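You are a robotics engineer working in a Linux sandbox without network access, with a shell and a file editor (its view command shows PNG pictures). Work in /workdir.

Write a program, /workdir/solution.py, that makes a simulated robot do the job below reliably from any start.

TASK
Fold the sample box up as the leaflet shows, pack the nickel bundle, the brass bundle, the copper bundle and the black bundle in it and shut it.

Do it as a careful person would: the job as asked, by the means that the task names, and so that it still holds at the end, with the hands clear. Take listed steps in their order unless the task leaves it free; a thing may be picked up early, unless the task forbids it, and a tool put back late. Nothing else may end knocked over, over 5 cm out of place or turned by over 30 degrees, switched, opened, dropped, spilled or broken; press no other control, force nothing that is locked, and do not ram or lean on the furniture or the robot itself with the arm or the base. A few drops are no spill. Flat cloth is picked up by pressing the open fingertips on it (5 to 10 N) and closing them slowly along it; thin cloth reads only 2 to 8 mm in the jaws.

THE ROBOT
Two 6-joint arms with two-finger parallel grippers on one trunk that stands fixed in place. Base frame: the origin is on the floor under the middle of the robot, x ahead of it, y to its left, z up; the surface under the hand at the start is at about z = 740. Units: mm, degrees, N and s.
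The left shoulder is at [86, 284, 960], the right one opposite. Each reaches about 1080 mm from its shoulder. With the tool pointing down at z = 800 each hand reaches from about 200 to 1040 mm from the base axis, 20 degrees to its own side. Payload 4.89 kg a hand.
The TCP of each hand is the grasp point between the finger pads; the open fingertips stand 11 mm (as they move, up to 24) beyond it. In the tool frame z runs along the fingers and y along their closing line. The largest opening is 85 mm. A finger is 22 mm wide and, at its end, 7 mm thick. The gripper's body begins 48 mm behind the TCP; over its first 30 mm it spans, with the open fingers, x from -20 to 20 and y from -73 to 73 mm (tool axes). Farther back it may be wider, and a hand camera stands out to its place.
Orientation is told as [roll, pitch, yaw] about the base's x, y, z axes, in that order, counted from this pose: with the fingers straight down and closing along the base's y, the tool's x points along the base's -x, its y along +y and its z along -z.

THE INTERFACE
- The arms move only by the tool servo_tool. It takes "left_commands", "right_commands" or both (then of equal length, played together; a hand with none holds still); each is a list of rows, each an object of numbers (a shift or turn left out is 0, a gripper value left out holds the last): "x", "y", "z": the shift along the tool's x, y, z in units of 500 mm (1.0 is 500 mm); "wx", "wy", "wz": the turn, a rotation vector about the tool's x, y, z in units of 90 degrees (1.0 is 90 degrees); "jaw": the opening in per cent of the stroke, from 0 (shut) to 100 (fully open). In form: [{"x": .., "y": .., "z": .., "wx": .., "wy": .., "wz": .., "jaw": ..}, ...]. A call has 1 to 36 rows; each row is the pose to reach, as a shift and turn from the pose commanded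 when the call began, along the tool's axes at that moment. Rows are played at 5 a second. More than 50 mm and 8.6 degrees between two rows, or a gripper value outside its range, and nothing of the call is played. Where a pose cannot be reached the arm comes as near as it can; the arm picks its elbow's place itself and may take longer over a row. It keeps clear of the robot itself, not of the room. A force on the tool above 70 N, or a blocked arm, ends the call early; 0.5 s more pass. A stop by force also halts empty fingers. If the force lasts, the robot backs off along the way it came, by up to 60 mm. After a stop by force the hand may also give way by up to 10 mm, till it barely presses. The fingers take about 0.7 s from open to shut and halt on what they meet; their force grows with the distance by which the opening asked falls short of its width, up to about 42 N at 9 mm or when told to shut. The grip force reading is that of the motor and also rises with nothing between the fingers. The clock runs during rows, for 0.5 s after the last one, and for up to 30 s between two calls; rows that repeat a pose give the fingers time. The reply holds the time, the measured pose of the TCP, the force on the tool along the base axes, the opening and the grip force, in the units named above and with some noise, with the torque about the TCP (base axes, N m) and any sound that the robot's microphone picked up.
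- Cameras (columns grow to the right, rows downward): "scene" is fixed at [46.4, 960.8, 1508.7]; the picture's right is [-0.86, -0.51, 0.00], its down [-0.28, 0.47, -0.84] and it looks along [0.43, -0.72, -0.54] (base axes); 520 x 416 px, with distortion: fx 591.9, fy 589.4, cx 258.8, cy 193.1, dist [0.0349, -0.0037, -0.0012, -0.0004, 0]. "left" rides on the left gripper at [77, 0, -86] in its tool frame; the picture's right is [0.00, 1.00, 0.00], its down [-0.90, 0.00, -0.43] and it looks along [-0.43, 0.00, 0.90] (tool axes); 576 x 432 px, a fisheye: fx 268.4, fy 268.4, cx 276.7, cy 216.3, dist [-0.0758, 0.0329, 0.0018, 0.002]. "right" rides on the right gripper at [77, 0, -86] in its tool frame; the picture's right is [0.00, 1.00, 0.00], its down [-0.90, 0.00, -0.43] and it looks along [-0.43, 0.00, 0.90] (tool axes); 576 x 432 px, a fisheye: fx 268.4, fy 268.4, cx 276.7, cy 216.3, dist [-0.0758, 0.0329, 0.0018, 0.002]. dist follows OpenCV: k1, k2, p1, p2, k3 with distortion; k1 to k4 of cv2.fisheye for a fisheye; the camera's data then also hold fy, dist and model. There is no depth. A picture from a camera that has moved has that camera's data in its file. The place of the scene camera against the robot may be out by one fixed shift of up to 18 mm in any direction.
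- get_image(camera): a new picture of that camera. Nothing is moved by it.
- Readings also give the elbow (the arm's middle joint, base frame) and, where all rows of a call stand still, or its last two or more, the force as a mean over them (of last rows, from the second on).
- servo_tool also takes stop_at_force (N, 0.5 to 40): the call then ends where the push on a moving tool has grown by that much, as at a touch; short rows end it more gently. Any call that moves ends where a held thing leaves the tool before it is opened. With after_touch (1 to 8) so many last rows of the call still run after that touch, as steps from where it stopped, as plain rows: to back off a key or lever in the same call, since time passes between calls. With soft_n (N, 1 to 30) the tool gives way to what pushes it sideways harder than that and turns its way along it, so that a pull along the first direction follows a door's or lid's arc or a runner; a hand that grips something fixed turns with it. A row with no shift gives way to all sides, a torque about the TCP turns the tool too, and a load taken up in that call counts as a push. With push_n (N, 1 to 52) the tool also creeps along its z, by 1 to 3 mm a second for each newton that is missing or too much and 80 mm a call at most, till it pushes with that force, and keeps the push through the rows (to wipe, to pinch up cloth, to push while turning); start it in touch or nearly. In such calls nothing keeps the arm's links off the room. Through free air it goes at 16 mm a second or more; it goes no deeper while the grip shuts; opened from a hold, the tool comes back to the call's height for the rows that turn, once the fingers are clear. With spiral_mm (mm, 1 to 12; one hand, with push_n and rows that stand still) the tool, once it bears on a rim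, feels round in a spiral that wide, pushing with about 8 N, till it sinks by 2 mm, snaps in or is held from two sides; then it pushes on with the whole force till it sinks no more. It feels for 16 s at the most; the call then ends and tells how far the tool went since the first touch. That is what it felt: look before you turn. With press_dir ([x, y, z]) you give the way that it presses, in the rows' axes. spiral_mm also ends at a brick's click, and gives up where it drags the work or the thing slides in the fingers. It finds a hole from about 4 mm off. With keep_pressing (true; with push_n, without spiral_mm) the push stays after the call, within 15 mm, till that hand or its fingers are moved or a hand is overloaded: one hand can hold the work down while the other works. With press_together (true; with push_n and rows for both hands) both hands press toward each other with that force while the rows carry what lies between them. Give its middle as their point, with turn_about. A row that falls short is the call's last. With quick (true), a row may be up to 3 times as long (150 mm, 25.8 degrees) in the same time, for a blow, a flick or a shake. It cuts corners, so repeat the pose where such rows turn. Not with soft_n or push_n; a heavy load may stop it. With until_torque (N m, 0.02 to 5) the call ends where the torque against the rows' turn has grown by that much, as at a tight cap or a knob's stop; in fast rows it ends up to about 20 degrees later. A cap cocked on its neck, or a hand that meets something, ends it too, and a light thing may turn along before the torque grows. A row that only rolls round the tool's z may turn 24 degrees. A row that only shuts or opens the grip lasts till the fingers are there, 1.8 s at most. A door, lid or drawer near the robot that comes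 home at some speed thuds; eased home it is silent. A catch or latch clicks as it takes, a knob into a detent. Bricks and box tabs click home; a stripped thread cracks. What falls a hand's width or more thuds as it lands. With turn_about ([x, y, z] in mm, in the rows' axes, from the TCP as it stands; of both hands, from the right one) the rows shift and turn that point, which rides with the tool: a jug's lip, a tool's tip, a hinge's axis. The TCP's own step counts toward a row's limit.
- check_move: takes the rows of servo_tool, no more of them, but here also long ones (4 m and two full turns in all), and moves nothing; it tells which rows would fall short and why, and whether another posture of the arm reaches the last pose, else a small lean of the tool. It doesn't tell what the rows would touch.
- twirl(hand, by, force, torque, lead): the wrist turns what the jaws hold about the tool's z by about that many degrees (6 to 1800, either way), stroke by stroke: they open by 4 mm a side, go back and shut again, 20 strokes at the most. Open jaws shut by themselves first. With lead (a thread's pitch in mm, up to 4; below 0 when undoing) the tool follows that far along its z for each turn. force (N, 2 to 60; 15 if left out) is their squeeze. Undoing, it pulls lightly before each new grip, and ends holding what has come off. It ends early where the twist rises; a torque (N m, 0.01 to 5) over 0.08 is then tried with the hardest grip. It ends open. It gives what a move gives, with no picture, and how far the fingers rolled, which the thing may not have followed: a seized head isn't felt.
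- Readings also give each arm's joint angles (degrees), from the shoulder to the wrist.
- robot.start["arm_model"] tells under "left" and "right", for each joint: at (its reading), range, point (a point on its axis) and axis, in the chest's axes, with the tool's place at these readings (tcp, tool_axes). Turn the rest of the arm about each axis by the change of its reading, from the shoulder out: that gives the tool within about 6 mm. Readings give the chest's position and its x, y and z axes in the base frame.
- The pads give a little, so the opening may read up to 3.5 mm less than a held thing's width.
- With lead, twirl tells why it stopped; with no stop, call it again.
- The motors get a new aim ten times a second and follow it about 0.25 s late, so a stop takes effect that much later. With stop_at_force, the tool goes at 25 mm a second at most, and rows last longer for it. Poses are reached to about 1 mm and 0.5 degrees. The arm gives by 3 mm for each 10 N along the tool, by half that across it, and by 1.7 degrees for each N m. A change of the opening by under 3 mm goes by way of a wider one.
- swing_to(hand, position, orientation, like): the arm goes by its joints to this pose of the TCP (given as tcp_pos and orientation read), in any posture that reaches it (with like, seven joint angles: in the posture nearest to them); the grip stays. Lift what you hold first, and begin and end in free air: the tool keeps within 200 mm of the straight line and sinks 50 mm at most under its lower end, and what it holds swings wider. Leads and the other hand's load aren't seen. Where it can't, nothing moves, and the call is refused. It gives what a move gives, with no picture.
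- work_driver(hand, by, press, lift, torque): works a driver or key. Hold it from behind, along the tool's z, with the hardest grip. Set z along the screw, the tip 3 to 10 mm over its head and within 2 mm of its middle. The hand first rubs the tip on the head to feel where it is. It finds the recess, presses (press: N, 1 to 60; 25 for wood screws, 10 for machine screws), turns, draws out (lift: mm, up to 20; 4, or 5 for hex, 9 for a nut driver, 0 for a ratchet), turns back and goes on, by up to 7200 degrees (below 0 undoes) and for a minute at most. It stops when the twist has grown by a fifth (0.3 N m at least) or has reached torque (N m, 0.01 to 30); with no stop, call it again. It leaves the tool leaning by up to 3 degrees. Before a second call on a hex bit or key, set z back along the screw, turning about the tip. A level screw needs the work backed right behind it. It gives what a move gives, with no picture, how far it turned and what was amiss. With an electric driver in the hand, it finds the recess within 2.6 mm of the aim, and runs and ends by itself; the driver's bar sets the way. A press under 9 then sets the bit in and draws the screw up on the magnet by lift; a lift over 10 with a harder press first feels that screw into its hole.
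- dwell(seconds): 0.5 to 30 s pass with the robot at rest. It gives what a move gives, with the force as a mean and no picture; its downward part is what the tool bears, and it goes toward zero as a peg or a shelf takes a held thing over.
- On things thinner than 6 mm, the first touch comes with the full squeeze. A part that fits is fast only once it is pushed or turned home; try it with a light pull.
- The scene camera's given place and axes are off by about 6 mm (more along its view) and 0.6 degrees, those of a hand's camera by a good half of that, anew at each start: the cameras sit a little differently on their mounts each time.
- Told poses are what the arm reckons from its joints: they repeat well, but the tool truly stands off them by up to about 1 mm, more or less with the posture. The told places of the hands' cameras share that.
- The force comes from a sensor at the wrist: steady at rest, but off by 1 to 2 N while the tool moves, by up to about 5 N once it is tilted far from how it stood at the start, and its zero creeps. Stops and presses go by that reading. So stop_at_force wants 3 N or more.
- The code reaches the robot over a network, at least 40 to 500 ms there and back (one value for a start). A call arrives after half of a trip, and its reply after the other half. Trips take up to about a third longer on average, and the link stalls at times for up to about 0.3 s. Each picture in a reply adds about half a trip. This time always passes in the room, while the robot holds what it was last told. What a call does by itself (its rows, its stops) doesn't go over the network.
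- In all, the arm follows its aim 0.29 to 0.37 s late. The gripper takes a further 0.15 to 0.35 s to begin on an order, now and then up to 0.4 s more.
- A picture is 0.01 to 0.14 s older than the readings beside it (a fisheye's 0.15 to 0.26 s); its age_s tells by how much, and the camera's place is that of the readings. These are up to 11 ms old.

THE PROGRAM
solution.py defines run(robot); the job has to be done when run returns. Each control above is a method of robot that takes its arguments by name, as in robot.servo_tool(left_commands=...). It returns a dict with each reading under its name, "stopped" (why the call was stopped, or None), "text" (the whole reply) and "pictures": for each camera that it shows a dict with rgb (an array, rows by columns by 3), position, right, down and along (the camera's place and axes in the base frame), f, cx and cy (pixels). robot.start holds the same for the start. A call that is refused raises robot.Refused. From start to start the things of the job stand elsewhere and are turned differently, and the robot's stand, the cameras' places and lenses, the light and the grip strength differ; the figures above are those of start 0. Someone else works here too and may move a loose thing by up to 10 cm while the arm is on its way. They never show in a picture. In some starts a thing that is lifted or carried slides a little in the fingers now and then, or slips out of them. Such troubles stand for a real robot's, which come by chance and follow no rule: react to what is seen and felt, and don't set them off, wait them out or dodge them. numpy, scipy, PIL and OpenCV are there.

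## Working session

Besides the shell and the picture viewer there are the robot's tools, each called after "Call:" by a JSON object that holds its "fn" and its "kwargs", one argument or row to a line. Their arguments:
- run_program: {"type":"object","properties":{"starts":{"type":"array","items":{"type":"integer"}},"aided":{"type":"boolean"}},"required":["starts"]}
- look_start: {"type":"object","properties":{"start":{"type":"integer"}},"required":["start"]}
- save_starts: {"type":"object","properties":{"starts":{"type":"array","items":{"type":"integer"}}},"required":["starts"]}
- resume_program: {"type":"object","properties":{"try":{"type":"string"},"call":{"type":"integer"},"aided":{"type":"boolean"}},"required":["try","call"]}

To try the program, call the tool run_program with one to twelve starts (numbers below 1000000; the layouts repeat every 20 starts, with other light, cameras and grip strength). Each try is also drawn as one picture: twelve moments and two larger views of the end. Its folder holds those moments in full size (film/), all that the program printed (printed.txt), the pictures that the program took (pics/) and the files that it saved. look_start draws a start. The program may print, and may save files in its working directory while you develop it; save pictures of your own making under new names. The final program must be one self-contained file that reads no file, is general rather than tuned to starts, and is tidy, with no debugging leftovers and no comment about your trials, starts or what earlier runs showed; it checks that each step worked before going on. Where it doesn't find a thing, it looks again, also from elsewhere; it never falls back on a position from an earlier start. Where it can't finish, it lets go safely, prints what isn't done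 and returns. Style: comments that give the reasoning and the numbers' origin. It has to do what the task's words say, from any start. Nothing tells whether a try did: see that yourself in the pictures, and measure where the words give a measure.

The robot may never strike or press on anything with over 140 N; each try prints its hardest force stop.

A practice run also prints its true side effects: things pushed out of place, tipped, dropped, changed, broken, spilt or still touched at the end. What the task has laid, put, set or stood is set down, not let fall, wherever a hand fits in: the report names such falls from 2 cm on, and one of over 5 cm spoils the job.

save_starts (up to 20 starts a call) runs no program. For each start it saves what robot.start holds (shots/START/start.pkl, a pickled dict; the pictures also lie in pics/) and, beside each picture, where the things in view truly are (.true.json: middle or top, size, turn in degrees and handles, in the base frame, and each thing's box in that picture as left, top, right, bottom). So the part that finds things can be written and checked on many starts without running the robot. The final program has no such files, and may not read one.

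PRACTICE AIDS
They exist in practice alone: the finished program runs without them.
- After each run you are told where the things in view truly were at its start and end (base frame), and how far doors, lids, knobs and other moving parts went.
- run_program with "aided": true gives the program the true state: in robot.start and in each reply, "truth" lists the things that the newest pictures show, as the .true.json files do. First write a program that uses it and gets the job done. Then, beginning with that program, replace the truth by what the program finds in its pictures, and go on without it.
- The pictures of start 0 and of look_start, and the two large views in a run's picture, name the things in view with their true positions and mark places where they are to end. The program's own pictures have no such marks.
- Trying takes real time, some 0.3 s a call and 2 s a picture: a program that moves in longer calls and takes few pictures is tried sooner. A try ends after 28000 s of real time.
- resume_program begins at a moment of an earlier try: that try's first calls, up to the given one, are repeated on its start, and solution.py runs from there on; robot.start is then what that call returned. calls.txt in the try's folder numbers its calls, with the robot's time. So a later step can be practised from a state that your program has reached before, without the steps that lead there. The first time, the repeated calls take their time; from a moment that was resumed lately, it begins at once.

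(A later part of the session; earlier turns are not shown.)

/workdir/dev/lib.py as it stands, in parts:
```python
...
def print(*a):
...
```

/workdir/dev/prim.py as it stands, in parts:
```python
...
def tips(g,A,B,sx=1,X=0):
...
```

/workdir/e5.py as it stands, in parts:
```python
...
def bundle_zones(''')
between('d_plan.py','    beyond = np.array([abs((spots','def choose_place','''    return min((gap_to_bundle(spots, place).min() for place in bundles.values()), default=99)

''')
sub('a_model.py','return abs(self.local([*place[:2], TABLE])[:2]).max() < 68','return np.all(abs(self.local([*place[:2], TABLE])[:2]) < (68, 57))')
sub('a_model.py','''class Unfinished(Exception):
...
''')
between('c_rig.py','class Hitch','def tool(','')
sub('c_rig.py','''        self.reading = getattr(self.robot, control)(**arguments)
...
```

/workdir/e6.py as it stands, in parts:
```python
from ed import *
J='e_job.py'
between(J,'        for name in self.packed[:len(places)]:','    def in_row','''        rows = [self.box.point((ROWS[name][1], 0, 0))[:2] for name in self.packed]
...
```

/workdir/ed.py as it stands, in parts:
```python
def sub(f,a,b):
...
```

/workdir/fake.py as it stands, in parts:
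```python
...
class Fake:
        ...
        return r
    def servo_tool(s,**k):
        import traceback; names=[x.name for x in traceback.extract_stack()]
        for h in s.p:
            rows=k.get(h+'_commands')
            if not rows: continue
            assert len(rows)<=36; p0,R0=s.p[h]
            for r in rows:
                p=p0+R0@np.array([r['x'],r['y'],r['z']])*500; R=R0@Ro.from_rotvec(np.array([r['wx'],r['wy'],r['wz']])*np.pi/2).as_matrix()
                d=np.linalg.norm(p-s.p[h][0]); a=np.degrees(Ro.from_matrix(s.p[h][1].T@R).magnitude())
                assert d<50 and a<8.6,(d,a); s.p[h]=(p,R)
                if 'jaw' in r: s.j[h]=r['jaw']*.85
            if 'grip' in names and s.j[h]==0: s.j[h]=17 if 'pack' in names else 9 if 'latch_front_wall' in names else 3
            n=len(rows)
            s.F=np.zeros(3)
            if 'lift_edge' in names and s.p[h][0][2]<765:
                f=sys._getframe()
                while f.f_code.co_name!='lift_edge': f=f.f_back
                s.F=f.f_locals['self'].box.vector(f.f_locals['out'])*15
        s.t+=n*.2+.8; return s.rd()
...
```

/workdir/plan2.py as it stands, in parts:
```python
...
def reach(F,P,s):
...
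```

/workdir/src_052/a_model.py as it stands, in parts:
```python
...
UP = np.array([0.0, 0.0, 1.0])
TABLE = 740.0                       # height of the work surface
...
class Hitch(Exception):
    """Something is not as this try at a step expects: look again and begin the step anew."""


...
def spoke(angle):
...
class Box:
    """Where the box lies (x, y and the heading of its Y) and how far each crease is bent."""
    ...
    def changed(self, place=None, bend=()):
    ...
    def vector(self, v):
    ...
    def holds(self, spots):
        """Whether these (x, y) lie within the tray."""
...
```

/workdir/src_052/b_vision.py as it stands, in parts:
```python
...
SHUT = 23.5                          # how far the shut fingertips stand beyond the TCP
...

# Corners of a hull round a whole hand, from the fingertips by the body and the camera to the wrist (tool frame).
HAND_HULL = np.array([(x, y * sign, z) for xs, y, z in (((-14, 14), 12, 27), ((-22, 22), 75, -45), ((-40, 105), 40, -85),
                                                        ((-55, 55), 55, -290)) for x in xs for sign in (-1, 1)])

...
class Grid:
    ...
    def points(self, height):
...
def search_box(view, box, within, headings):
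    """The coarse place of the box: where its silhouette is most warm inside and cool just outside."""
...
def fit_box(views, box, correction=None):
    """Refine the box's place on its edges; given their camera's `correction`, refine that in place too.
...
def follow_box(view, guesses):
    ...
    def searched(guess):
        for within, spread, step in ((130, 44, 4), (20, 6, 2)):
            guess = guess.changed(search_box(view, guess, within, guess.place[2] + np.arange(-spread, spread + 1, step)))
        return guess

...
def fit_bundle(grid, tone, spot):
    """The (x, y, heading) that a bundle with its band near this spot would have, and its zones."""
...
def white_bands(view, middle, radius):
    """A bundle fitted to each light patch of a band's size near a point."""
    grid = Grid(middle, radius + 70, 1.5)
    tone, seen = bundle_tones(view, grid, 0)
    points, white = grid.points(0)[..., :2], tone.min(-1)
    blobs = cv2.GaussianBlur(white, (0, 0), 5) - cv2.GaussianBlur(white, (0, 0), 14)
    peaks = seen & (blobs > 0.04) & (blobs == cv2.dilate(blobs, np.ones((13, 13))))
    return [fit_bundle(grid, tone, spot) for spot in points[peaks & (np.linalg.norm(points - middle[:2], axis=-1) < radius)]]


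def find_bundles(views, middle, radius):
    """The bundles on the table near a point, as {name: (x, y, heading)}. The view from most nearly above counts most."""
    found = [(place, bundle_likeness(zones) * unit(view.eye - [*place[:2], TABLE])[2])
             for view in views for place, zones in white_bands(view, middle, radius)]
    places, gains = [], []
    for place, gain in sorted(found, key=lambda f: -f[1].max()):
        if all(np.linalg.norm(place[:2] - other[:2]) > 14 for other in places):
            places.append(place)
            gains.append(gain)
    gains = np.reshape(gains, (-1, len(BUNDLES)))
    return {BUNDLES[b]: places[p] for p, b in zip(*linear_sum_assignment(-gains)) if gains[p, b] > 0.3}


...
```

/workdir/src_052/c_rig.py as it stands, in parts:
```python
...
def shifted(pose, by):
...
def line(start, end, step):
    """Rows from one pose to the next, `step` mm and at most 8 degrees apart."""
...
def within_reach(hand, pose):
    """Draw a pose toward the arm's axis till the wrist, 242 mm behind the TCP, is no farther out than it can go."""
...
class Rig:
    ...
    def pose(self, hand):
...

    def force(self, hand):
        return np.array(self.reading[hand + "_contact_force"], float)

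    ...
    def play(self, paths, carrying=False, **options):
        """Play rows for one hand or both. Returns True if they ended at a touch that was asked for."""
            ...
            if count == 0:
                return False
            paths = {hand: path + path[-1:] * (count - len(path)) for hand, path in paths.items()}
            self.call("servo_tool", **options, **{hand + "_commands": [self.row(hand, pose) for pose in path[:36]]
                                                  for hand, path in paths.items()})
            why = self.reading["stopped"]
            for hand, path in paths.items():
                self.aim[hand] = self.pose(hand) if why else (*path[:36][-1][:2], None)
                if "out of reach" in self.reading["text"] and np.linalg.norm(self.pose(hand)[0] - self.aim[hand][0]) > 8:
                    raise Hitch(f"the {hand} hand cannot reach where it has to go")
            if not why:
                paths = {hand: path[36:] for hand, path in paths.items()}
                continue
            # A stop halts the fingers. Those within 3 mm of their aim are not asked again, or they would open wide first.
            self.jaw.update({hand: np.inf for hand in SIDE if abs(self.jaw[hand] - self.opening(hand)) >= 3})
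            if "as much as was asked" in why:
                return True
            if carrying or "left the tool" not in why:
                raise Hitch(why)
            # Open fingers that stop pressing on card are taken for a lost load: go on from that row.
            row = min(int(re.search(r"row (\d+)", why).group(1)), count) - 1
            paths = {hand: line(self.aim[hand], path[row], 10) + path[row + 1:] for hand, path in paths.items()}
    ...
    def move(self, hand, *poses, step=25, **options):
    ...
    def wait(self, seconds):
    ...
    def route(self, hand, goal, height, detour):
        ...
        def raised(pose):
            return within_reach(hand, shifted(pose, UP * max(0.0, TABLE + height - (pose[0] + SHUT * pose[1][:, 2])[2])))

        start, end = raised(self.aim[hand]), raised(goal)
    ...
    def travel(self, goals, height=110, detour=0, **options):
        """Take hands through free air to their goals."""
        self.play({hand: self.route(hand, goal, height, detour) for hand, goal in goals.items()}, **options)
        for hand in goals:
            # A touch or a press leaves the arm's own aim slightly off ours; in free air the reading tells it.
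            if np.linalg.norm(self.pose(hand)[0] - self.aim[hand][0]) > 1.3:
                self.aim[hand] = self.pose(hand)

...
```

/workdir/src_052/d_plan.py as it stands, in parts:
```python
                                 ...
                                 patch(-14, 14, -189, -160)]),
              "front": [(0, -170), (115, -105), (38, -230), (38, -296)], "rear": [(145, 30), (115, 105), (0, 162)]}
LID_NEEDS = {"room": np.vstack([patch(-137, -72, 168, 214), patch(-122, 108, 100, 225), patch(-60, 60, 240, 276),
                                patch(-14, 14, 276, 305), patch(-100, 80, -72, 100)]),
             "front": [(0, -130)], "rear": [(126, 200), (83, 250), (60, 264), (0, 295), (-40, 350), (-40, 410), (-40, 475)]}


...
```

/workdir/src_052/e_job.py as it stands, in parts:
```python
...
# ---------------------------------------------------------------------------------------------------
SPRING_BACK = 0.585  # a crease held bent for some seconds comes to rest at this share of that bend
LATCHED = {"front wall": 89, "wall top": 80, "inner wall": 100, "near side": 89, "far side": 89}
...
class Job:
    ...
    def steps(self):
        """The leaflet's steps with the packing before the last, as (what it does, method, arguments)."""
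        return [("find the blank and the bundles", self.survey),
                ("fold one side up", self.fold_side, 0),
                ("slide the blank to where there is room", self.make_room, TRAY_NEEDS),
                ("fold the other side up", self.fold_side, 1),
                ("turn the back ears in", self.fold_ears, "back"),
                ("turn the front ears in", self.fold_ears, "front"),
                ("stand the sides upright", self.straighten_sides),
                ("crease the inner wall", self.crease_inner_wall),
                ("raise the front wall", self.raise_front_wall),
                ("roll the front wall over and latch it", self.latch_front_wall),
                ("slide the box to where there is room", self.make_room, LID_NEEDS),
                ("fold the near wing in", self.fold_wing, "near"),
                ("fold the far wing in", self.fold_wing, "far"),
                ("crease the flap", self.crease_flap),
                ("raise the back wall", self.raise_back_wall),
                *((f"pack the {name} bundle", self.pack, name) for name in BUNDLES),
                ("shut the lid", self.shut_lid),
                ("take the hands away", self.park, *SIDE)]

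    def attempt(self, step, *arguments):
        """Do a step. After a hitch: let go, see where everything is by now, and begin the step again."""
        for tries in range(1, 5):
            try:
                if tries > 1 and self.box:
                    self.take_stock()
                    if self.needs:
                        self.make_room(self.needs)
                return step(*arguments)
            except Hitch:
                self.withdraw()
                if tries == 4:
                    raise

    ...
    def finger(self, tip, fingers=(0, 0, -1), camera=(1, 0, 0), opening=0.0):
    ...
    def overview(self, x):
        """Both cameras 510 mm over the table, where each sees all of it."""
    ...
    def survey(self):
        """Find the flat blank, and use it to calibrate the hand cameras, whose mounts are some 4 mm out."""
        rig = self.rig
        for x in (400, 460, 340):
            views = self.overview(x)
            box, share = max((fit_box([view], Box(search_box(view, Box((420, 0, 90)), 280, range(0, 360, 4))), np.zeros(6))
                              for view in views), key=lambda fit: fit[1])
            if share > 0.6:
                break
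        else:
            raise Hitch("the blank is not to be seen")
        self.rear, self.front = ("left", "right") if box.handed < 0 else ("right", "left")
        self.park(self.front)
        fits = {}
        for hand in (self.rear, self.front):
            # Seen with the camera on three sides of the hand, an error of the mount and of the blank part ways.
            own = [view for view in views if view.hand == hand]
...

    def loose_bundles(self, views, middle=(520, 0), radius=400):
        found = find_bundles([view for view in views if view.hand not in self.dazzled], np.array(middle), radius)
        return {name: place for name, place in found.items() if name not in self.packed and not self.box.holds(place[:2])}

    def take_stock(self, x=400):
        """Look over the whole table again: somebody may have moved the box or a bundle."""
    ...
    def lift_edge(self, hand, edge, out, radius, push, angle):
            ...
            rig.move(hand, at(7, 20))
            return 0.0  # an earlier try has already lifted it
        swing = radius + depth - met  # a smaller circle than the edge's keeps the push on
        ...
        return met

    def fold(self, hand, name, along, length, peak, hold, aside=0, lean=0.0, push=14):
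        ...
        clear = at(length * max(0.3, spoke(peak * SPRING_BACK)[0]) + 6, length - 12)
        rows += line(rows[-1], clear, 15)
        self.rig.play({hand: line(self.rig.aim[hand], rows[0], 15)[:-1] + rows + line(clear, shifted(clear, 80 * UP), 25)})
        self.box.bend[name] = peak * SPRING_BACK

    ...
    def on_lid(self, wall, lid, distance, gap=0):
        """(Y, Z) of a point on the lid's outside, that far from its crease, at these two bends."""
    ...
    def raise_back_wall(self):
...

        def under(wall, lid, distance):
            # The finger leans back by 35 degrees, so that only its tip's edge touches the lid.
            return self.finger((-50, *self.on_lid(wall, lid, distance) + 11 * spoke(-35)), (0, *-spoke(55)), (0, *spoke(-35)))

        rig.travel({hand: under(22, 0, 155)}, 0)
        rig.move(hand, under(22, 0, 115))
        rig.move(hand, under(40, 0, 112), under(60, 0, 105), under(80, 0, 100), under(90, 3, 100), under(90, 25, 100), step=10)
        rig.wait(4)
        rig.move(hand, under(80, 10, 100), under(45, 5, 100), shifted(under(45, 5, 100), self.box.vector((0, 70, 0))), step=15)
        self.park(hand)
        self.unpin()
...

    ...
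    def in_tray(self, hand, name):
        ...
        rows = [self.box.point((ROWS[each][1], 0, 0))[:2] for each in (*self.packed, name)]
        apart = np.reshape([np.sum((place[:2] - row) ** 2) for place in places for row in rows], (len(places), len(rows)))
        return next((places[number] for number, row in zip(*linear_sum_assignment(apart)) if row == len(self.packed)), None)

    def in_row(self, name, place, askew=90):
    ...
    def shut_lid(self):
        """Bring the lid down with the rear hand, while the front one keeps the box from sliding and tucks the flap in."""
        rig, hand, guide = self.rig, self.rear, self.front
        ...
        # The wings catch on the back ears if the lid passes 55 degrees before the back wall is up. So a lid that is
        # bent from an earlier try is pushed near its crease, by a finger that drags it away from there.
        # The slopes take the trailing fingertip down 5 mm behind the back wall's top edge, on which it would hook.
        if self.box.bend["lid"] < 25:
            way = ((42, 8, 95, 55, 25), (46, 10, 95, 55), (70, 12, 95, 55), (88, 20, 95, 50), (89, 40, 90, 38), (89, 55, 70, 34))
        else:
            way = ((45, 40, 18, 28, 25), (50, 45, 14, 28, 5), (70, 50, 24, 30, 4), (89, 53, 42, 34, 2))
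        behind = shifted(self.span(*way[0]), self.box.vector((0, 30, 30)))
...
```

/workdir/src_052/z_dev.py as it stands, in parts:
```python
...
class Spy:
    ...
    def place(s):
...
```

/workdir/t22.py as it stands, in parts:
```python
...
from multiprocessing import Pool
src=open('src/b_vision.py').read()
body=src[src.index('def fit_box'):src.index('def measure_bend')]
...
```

```bash
cd /workdir && sed -i 's/^    def servo_tool(s,\*\*k):$/    def servo_tool(s,**k):\n        H.update(repr(sorted((a,np.round([list(r.values())[:6]+[r.get("jaw",-1)] for r in v],6).tolist() if a.endswith("commands") else v) for a,v in k.items())).replace("-0.0,","0.0,").replace("-0.0]","0.0]").encode())/; s/^L=G\[.LEVEL.\]$/&\nimport hashlib; H=hashlib.md5()/' fake.py && echo "print(H.hexdigest())" >> fake.py && ./mk && python fake.py | tail -4
python - <<'EOF'
from ed import *
sub('a_model.py','as this try at a step expects','as a step expects')
sub('b_vision.py','''HAND_HULL = np.array([(x, y * sign, z) for xs, y, z in (((-14, 14), 12, 27), ((-22, 22), 75, -45), ((-40, 105), 40, -85),
                                                        ((-55, 55), 55, -290)) for x in xs for sign in (-1, 1)])''',
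'''HAND_SECTIONS = (((-14, 14), 12, 27), ((-22, 22), 75, -45), ((-40, 105), 40, -85), ((-55, 55), 55, -290))
HAND_HULL = np.array([(x, y * sign, z) for xs, y, z in HAND_SECTIONS for x in xs for sign in (-1, 1)])''')
sub('b_vision.py','''# Corners of a hull round a whole hand, from the fingertips by the body and the camera to the wrist (tool frame).''',
'''# A hull round a whole hand. Its sections at the fingertips, body, camera and wrist are (x range, half of y, z).''')
sub('b_vision.py','''            guess = guess.changed(search_box(view, guess, within, guess.place[2] + np.arange(-spread, spread + 1, step)))
''','''            headings = guess.place[2] + np.arange(-spread, spread + 1, step)
            guess = guess.changed(search_box(view, guess, within, headings))
''')
sub('b_vision.py','''    return [fit_bundle(grid, tone, spot) for spot in points[peaks & (np.linalg.norm(points - middle[:2], axis=-1) < radius)]]
''','''    peaks &= np.linalg.norm(points - middle[:2], axis=-1) < radius
    return [fit_bundle(grid, tone, spot) for spot in points[peaks]]
''')
sub('b_vision.py','''"""The bundles on the table near a point, as {name: (x, y, heading)}. The view from most nearly above counts most."""''',
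'''"""The bundles on the table near a point, as {name: (x, y, heading)}. The steepest view counts most."""''')
sub('c_rig.py','''                if "out of reach" in self.reading["text"] and np.linalg.norm(self.pose(hand)[0] - self.aim[hand][0]) > 8:
''','''                if "out of reach" in self.reading["text"] and self.off_aim(hand) > 8:
''')
sub('c_rig.py','''            if np.linalg.norm(self.pose(hand)[0] - self.aim[hand][0]) > 1.3:
''','''            if self.off_aim(hand) > 1.3:
''')
sub('c_rig.py','''    def force(self, hand):
''','''    def off_aim(self, hand):
        return np.linalg.norm(self.pose(hand)[0] - self.aim[hand][0])

    def force(self, hand):
''')
sub('c_rig.py','''# A stop halts the fingers. Those within 3 mm of their aim are not asked again, or they would open wide first.''',
'''# A stop halts the fingers. Within 3 mm of their aim they are not asked again, as they would open first.''')
sub('c_rig.py','''            return within_reach(hand, shifted(pose, UP * max(0.0, TABLE + height - (pose[0] + SHUT * pose[1][:, 2])[2])))
''','''            tips = pose[0] + SHUT * pose[1][:, 2]
            return within_reach(hand, shifted(pose, UP * max(0.0, TABLE + height - tips[2])))
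''')
sub('d_plan.py','''             "front": [(0, -130)], "rear": [(126, 200)''','''             "front": [(0, -130)],
             "rear": [(126, 200)''')
sub('d_plan.py','''              "front": [(0, -170), (115, -105), (38, -230), (38, -296)], "rear": [''','''              "front": [(0, -170), (115, -105), (38, -230), (38, -296)],
              "rear": [''')
sub('e_job.py','''        """The leaflet's steps with the packing before the last, as (what it does, method, arguments)."""
''','''        """The leaflet's steps with the packing before the last, as (what it does, method, arguments).

        A panel can only be creased while the one that it hangs on lies on the table to bear the push. So the inner
        wall is creased before the front wall goes up, and the wings and the flap before the lid does.
        """
''')
sub('e_job.py','''        for tries in range(1, 5):
            try:
                if tries > 1 and self.box:''','''        for number in range(1, ATTEMPTS + 1):
            try:
                if number > 1 and self.box:''')
sub('e_job.py','if tries == 4:','if number == ATTEMPTS:')
sub('e_job.py','''SPRING_BACK = 0.585  #''','''ATTEMPTS = 4         # at each step, before the job is given up
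SPRING_BACK = 0.585  #''')
sub('e_job.py','''        rig = self.rig
        for x in (400, 460, 340):
            views = self.overview(x)
            box, share = max((fit_box([view], Box(search_box(view, Box((420, 0, 90)), 280, range(0, 360, 4))), np.zeros(6))
                              for view in views), key=lambda fit: fit[1])
''','''        def blank_in(view):
            # The search takes in every heading, and the whole of the table that both arms reach.
            return fit_box([view], Box(search_box(view, Box((420, 0, 90)), 280, range(0, 360, 4))), np.zeros(6))

        rig = self.rig
        for x in (400, 460, 340):
            views = self.overview(x)
            box, share = max(map(blank_in, views), key=lambda fit: fit[1])
''')
sub('e_job.py','''        return {name: place for name, place in found.items() if name not in self.packed and not self.box.holds(place[:2])}
''','''        return {name: place for name, place in found.items()
                if name not in self.packed and not self.box.holds(place[:2])}
''')
sub('e_job.py','''        rows += line(rows[-1], clear, 15)
        self.rig.play({hand: line(self.rig.aim[hand], rows[0], 15)[:-1] + rows + line(clear, shifted(clear, 80 * UP), 25)})
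''','''        rows += line(rows[-1], clear, 15) + line(clear, shifted(clear, 80 * UP), 25)
        self.rig.play({hand: line(self.rig.aim[hand], rows[0], 15)[:-1] + rows})
''')
sub('e_job.py','# an earlier try has already lifted it','# nothing resists: the panel is already off the table')
sub('e_job.py','''            return self.finger((-50, *self.on_lid(wall, lid, distance) + 11 * spoke(-35)), (0, *-spoke(55)), (0, *spoke(-35)))
''','''            tip = self.on_lid(wall, lid, distance) + 11 * spoke(-35)
            return self.finger((-50, *tip), (0, *-spoke(55)), (0, *spoke(-35)))
''')
sub('e_job.py','''        rig.move(hand, under(40, 0, 112), under(60, 0, 105), under(80, 0, 100), under(90, 3, 100), under(90, 25, 100), step=10)
        rig.wait(4)
        rig.move(hand, under(80, 10, 100), under(45, 5, 100), shifted(under(45, 5, 100), self.box.vector((0, 70, 0))), step=15)
''','''        upward = ((40, 0, 112), (60, 0, 105), (80, 0, 100), (90, 3, 100), (90, 25, 100))
        rig.move(hand, *(under(*pose) for pose in upward), step=10)
        rig.wait(4)
        at_rest = under(45, 5, 100)
        rig.move(hand, under(80, 10, 100), at_rest, shifted(at_rest, self.box.vector((0, 70, 0))), step=15)
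''')
sub('e_job.py','''        apart = np.reshape([np.sum((place[:2] - row) ** 2) for place in places for row in rows], (len(places), len(rows)))
        return next((places[number] for number, row in zip(*linear_sum_assignment(apart)) if row == len(self.packed)), None)
''','''        apart = np.reshape([np.sum((place[:2] - row) ** 2) for place in places for row in rows], (-1, len(rows)))
        by_row = {row: places[number] for number, row in zip(*linear_sum_assignment(apart))}
        return by_row.get(len(self.packed))
''')
sub('e_job.py','''"""Bring the lid down with the rear hand, while the front one keeps the box from sliding and tucks the flap in."""''',
'''"""Bring the lid down with the rear hand. The front one keeps the box from sliding, then tucks the flap in."""''')
sub('e_job.py','''        # bent from an earlier try is pushed near its crease, by a finger that drags it away from there.
''','''        # already bent is pushed near its crease, by a finger that drags it away from there.
''')
sub('e_job.py','''            way = ((42, 8, 95, 55, 25), (46, 10, 95, 55), (70, 12, 95, 55), (88, 20, 95, 50), (89, 40, 90, 38), (89, 55, 70, 34))
''','''            way = ((42, 8, 95, 55, 25), (46, 10, 95, 55), (70, 12, 95, 55), (88, 20, 95, 50), (89, 40, 90, 38),
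                   (89, 55, 70, 34))
''')
EOF
./mk && python fake.py | tail -4; awk 'length>120{print FILENAME":"FNR": "length": "$0}' src/[a-e]_*.py; python -c "
import numpy as np
from scipy.optimize import linear_sum_assignment as l
a=np.reshape([],(-1,2)); print(a.shape,l(a))"
```

```text
!! HITCH the lid does not stay shut
!! FAILED shut the lid Hitch('the lid does not stay shut') 

d4dce8973e102a10eea68a5fccb3b4f8
!! HITCH the lid does not stay shut
!! FAILED shut the lid Hitch('the lid does not stay shut') 

d4dce8973e102a10eea68a5fccb3b4f8
(0, 2) (array([], dtype=int64), array([], dtype=int64))
```

```bash
cd /workdir && ./mk final && python -m py_compile solution.py && wc -l solution.py && grep -n -E "open\(|pickle|truth|print\(" solution.py; md5sum solution.py; ls -d runs/*start10[0-9][0-9] 2>/dev/null
```

```text
1475 solution.py
1474:            print(f"Could not {what}: {hitch}. Not done:", "; ".join(later[0] for later in steps[index:]))
8aaf0e929ab5bab88150380051a1e705  solution.py
```

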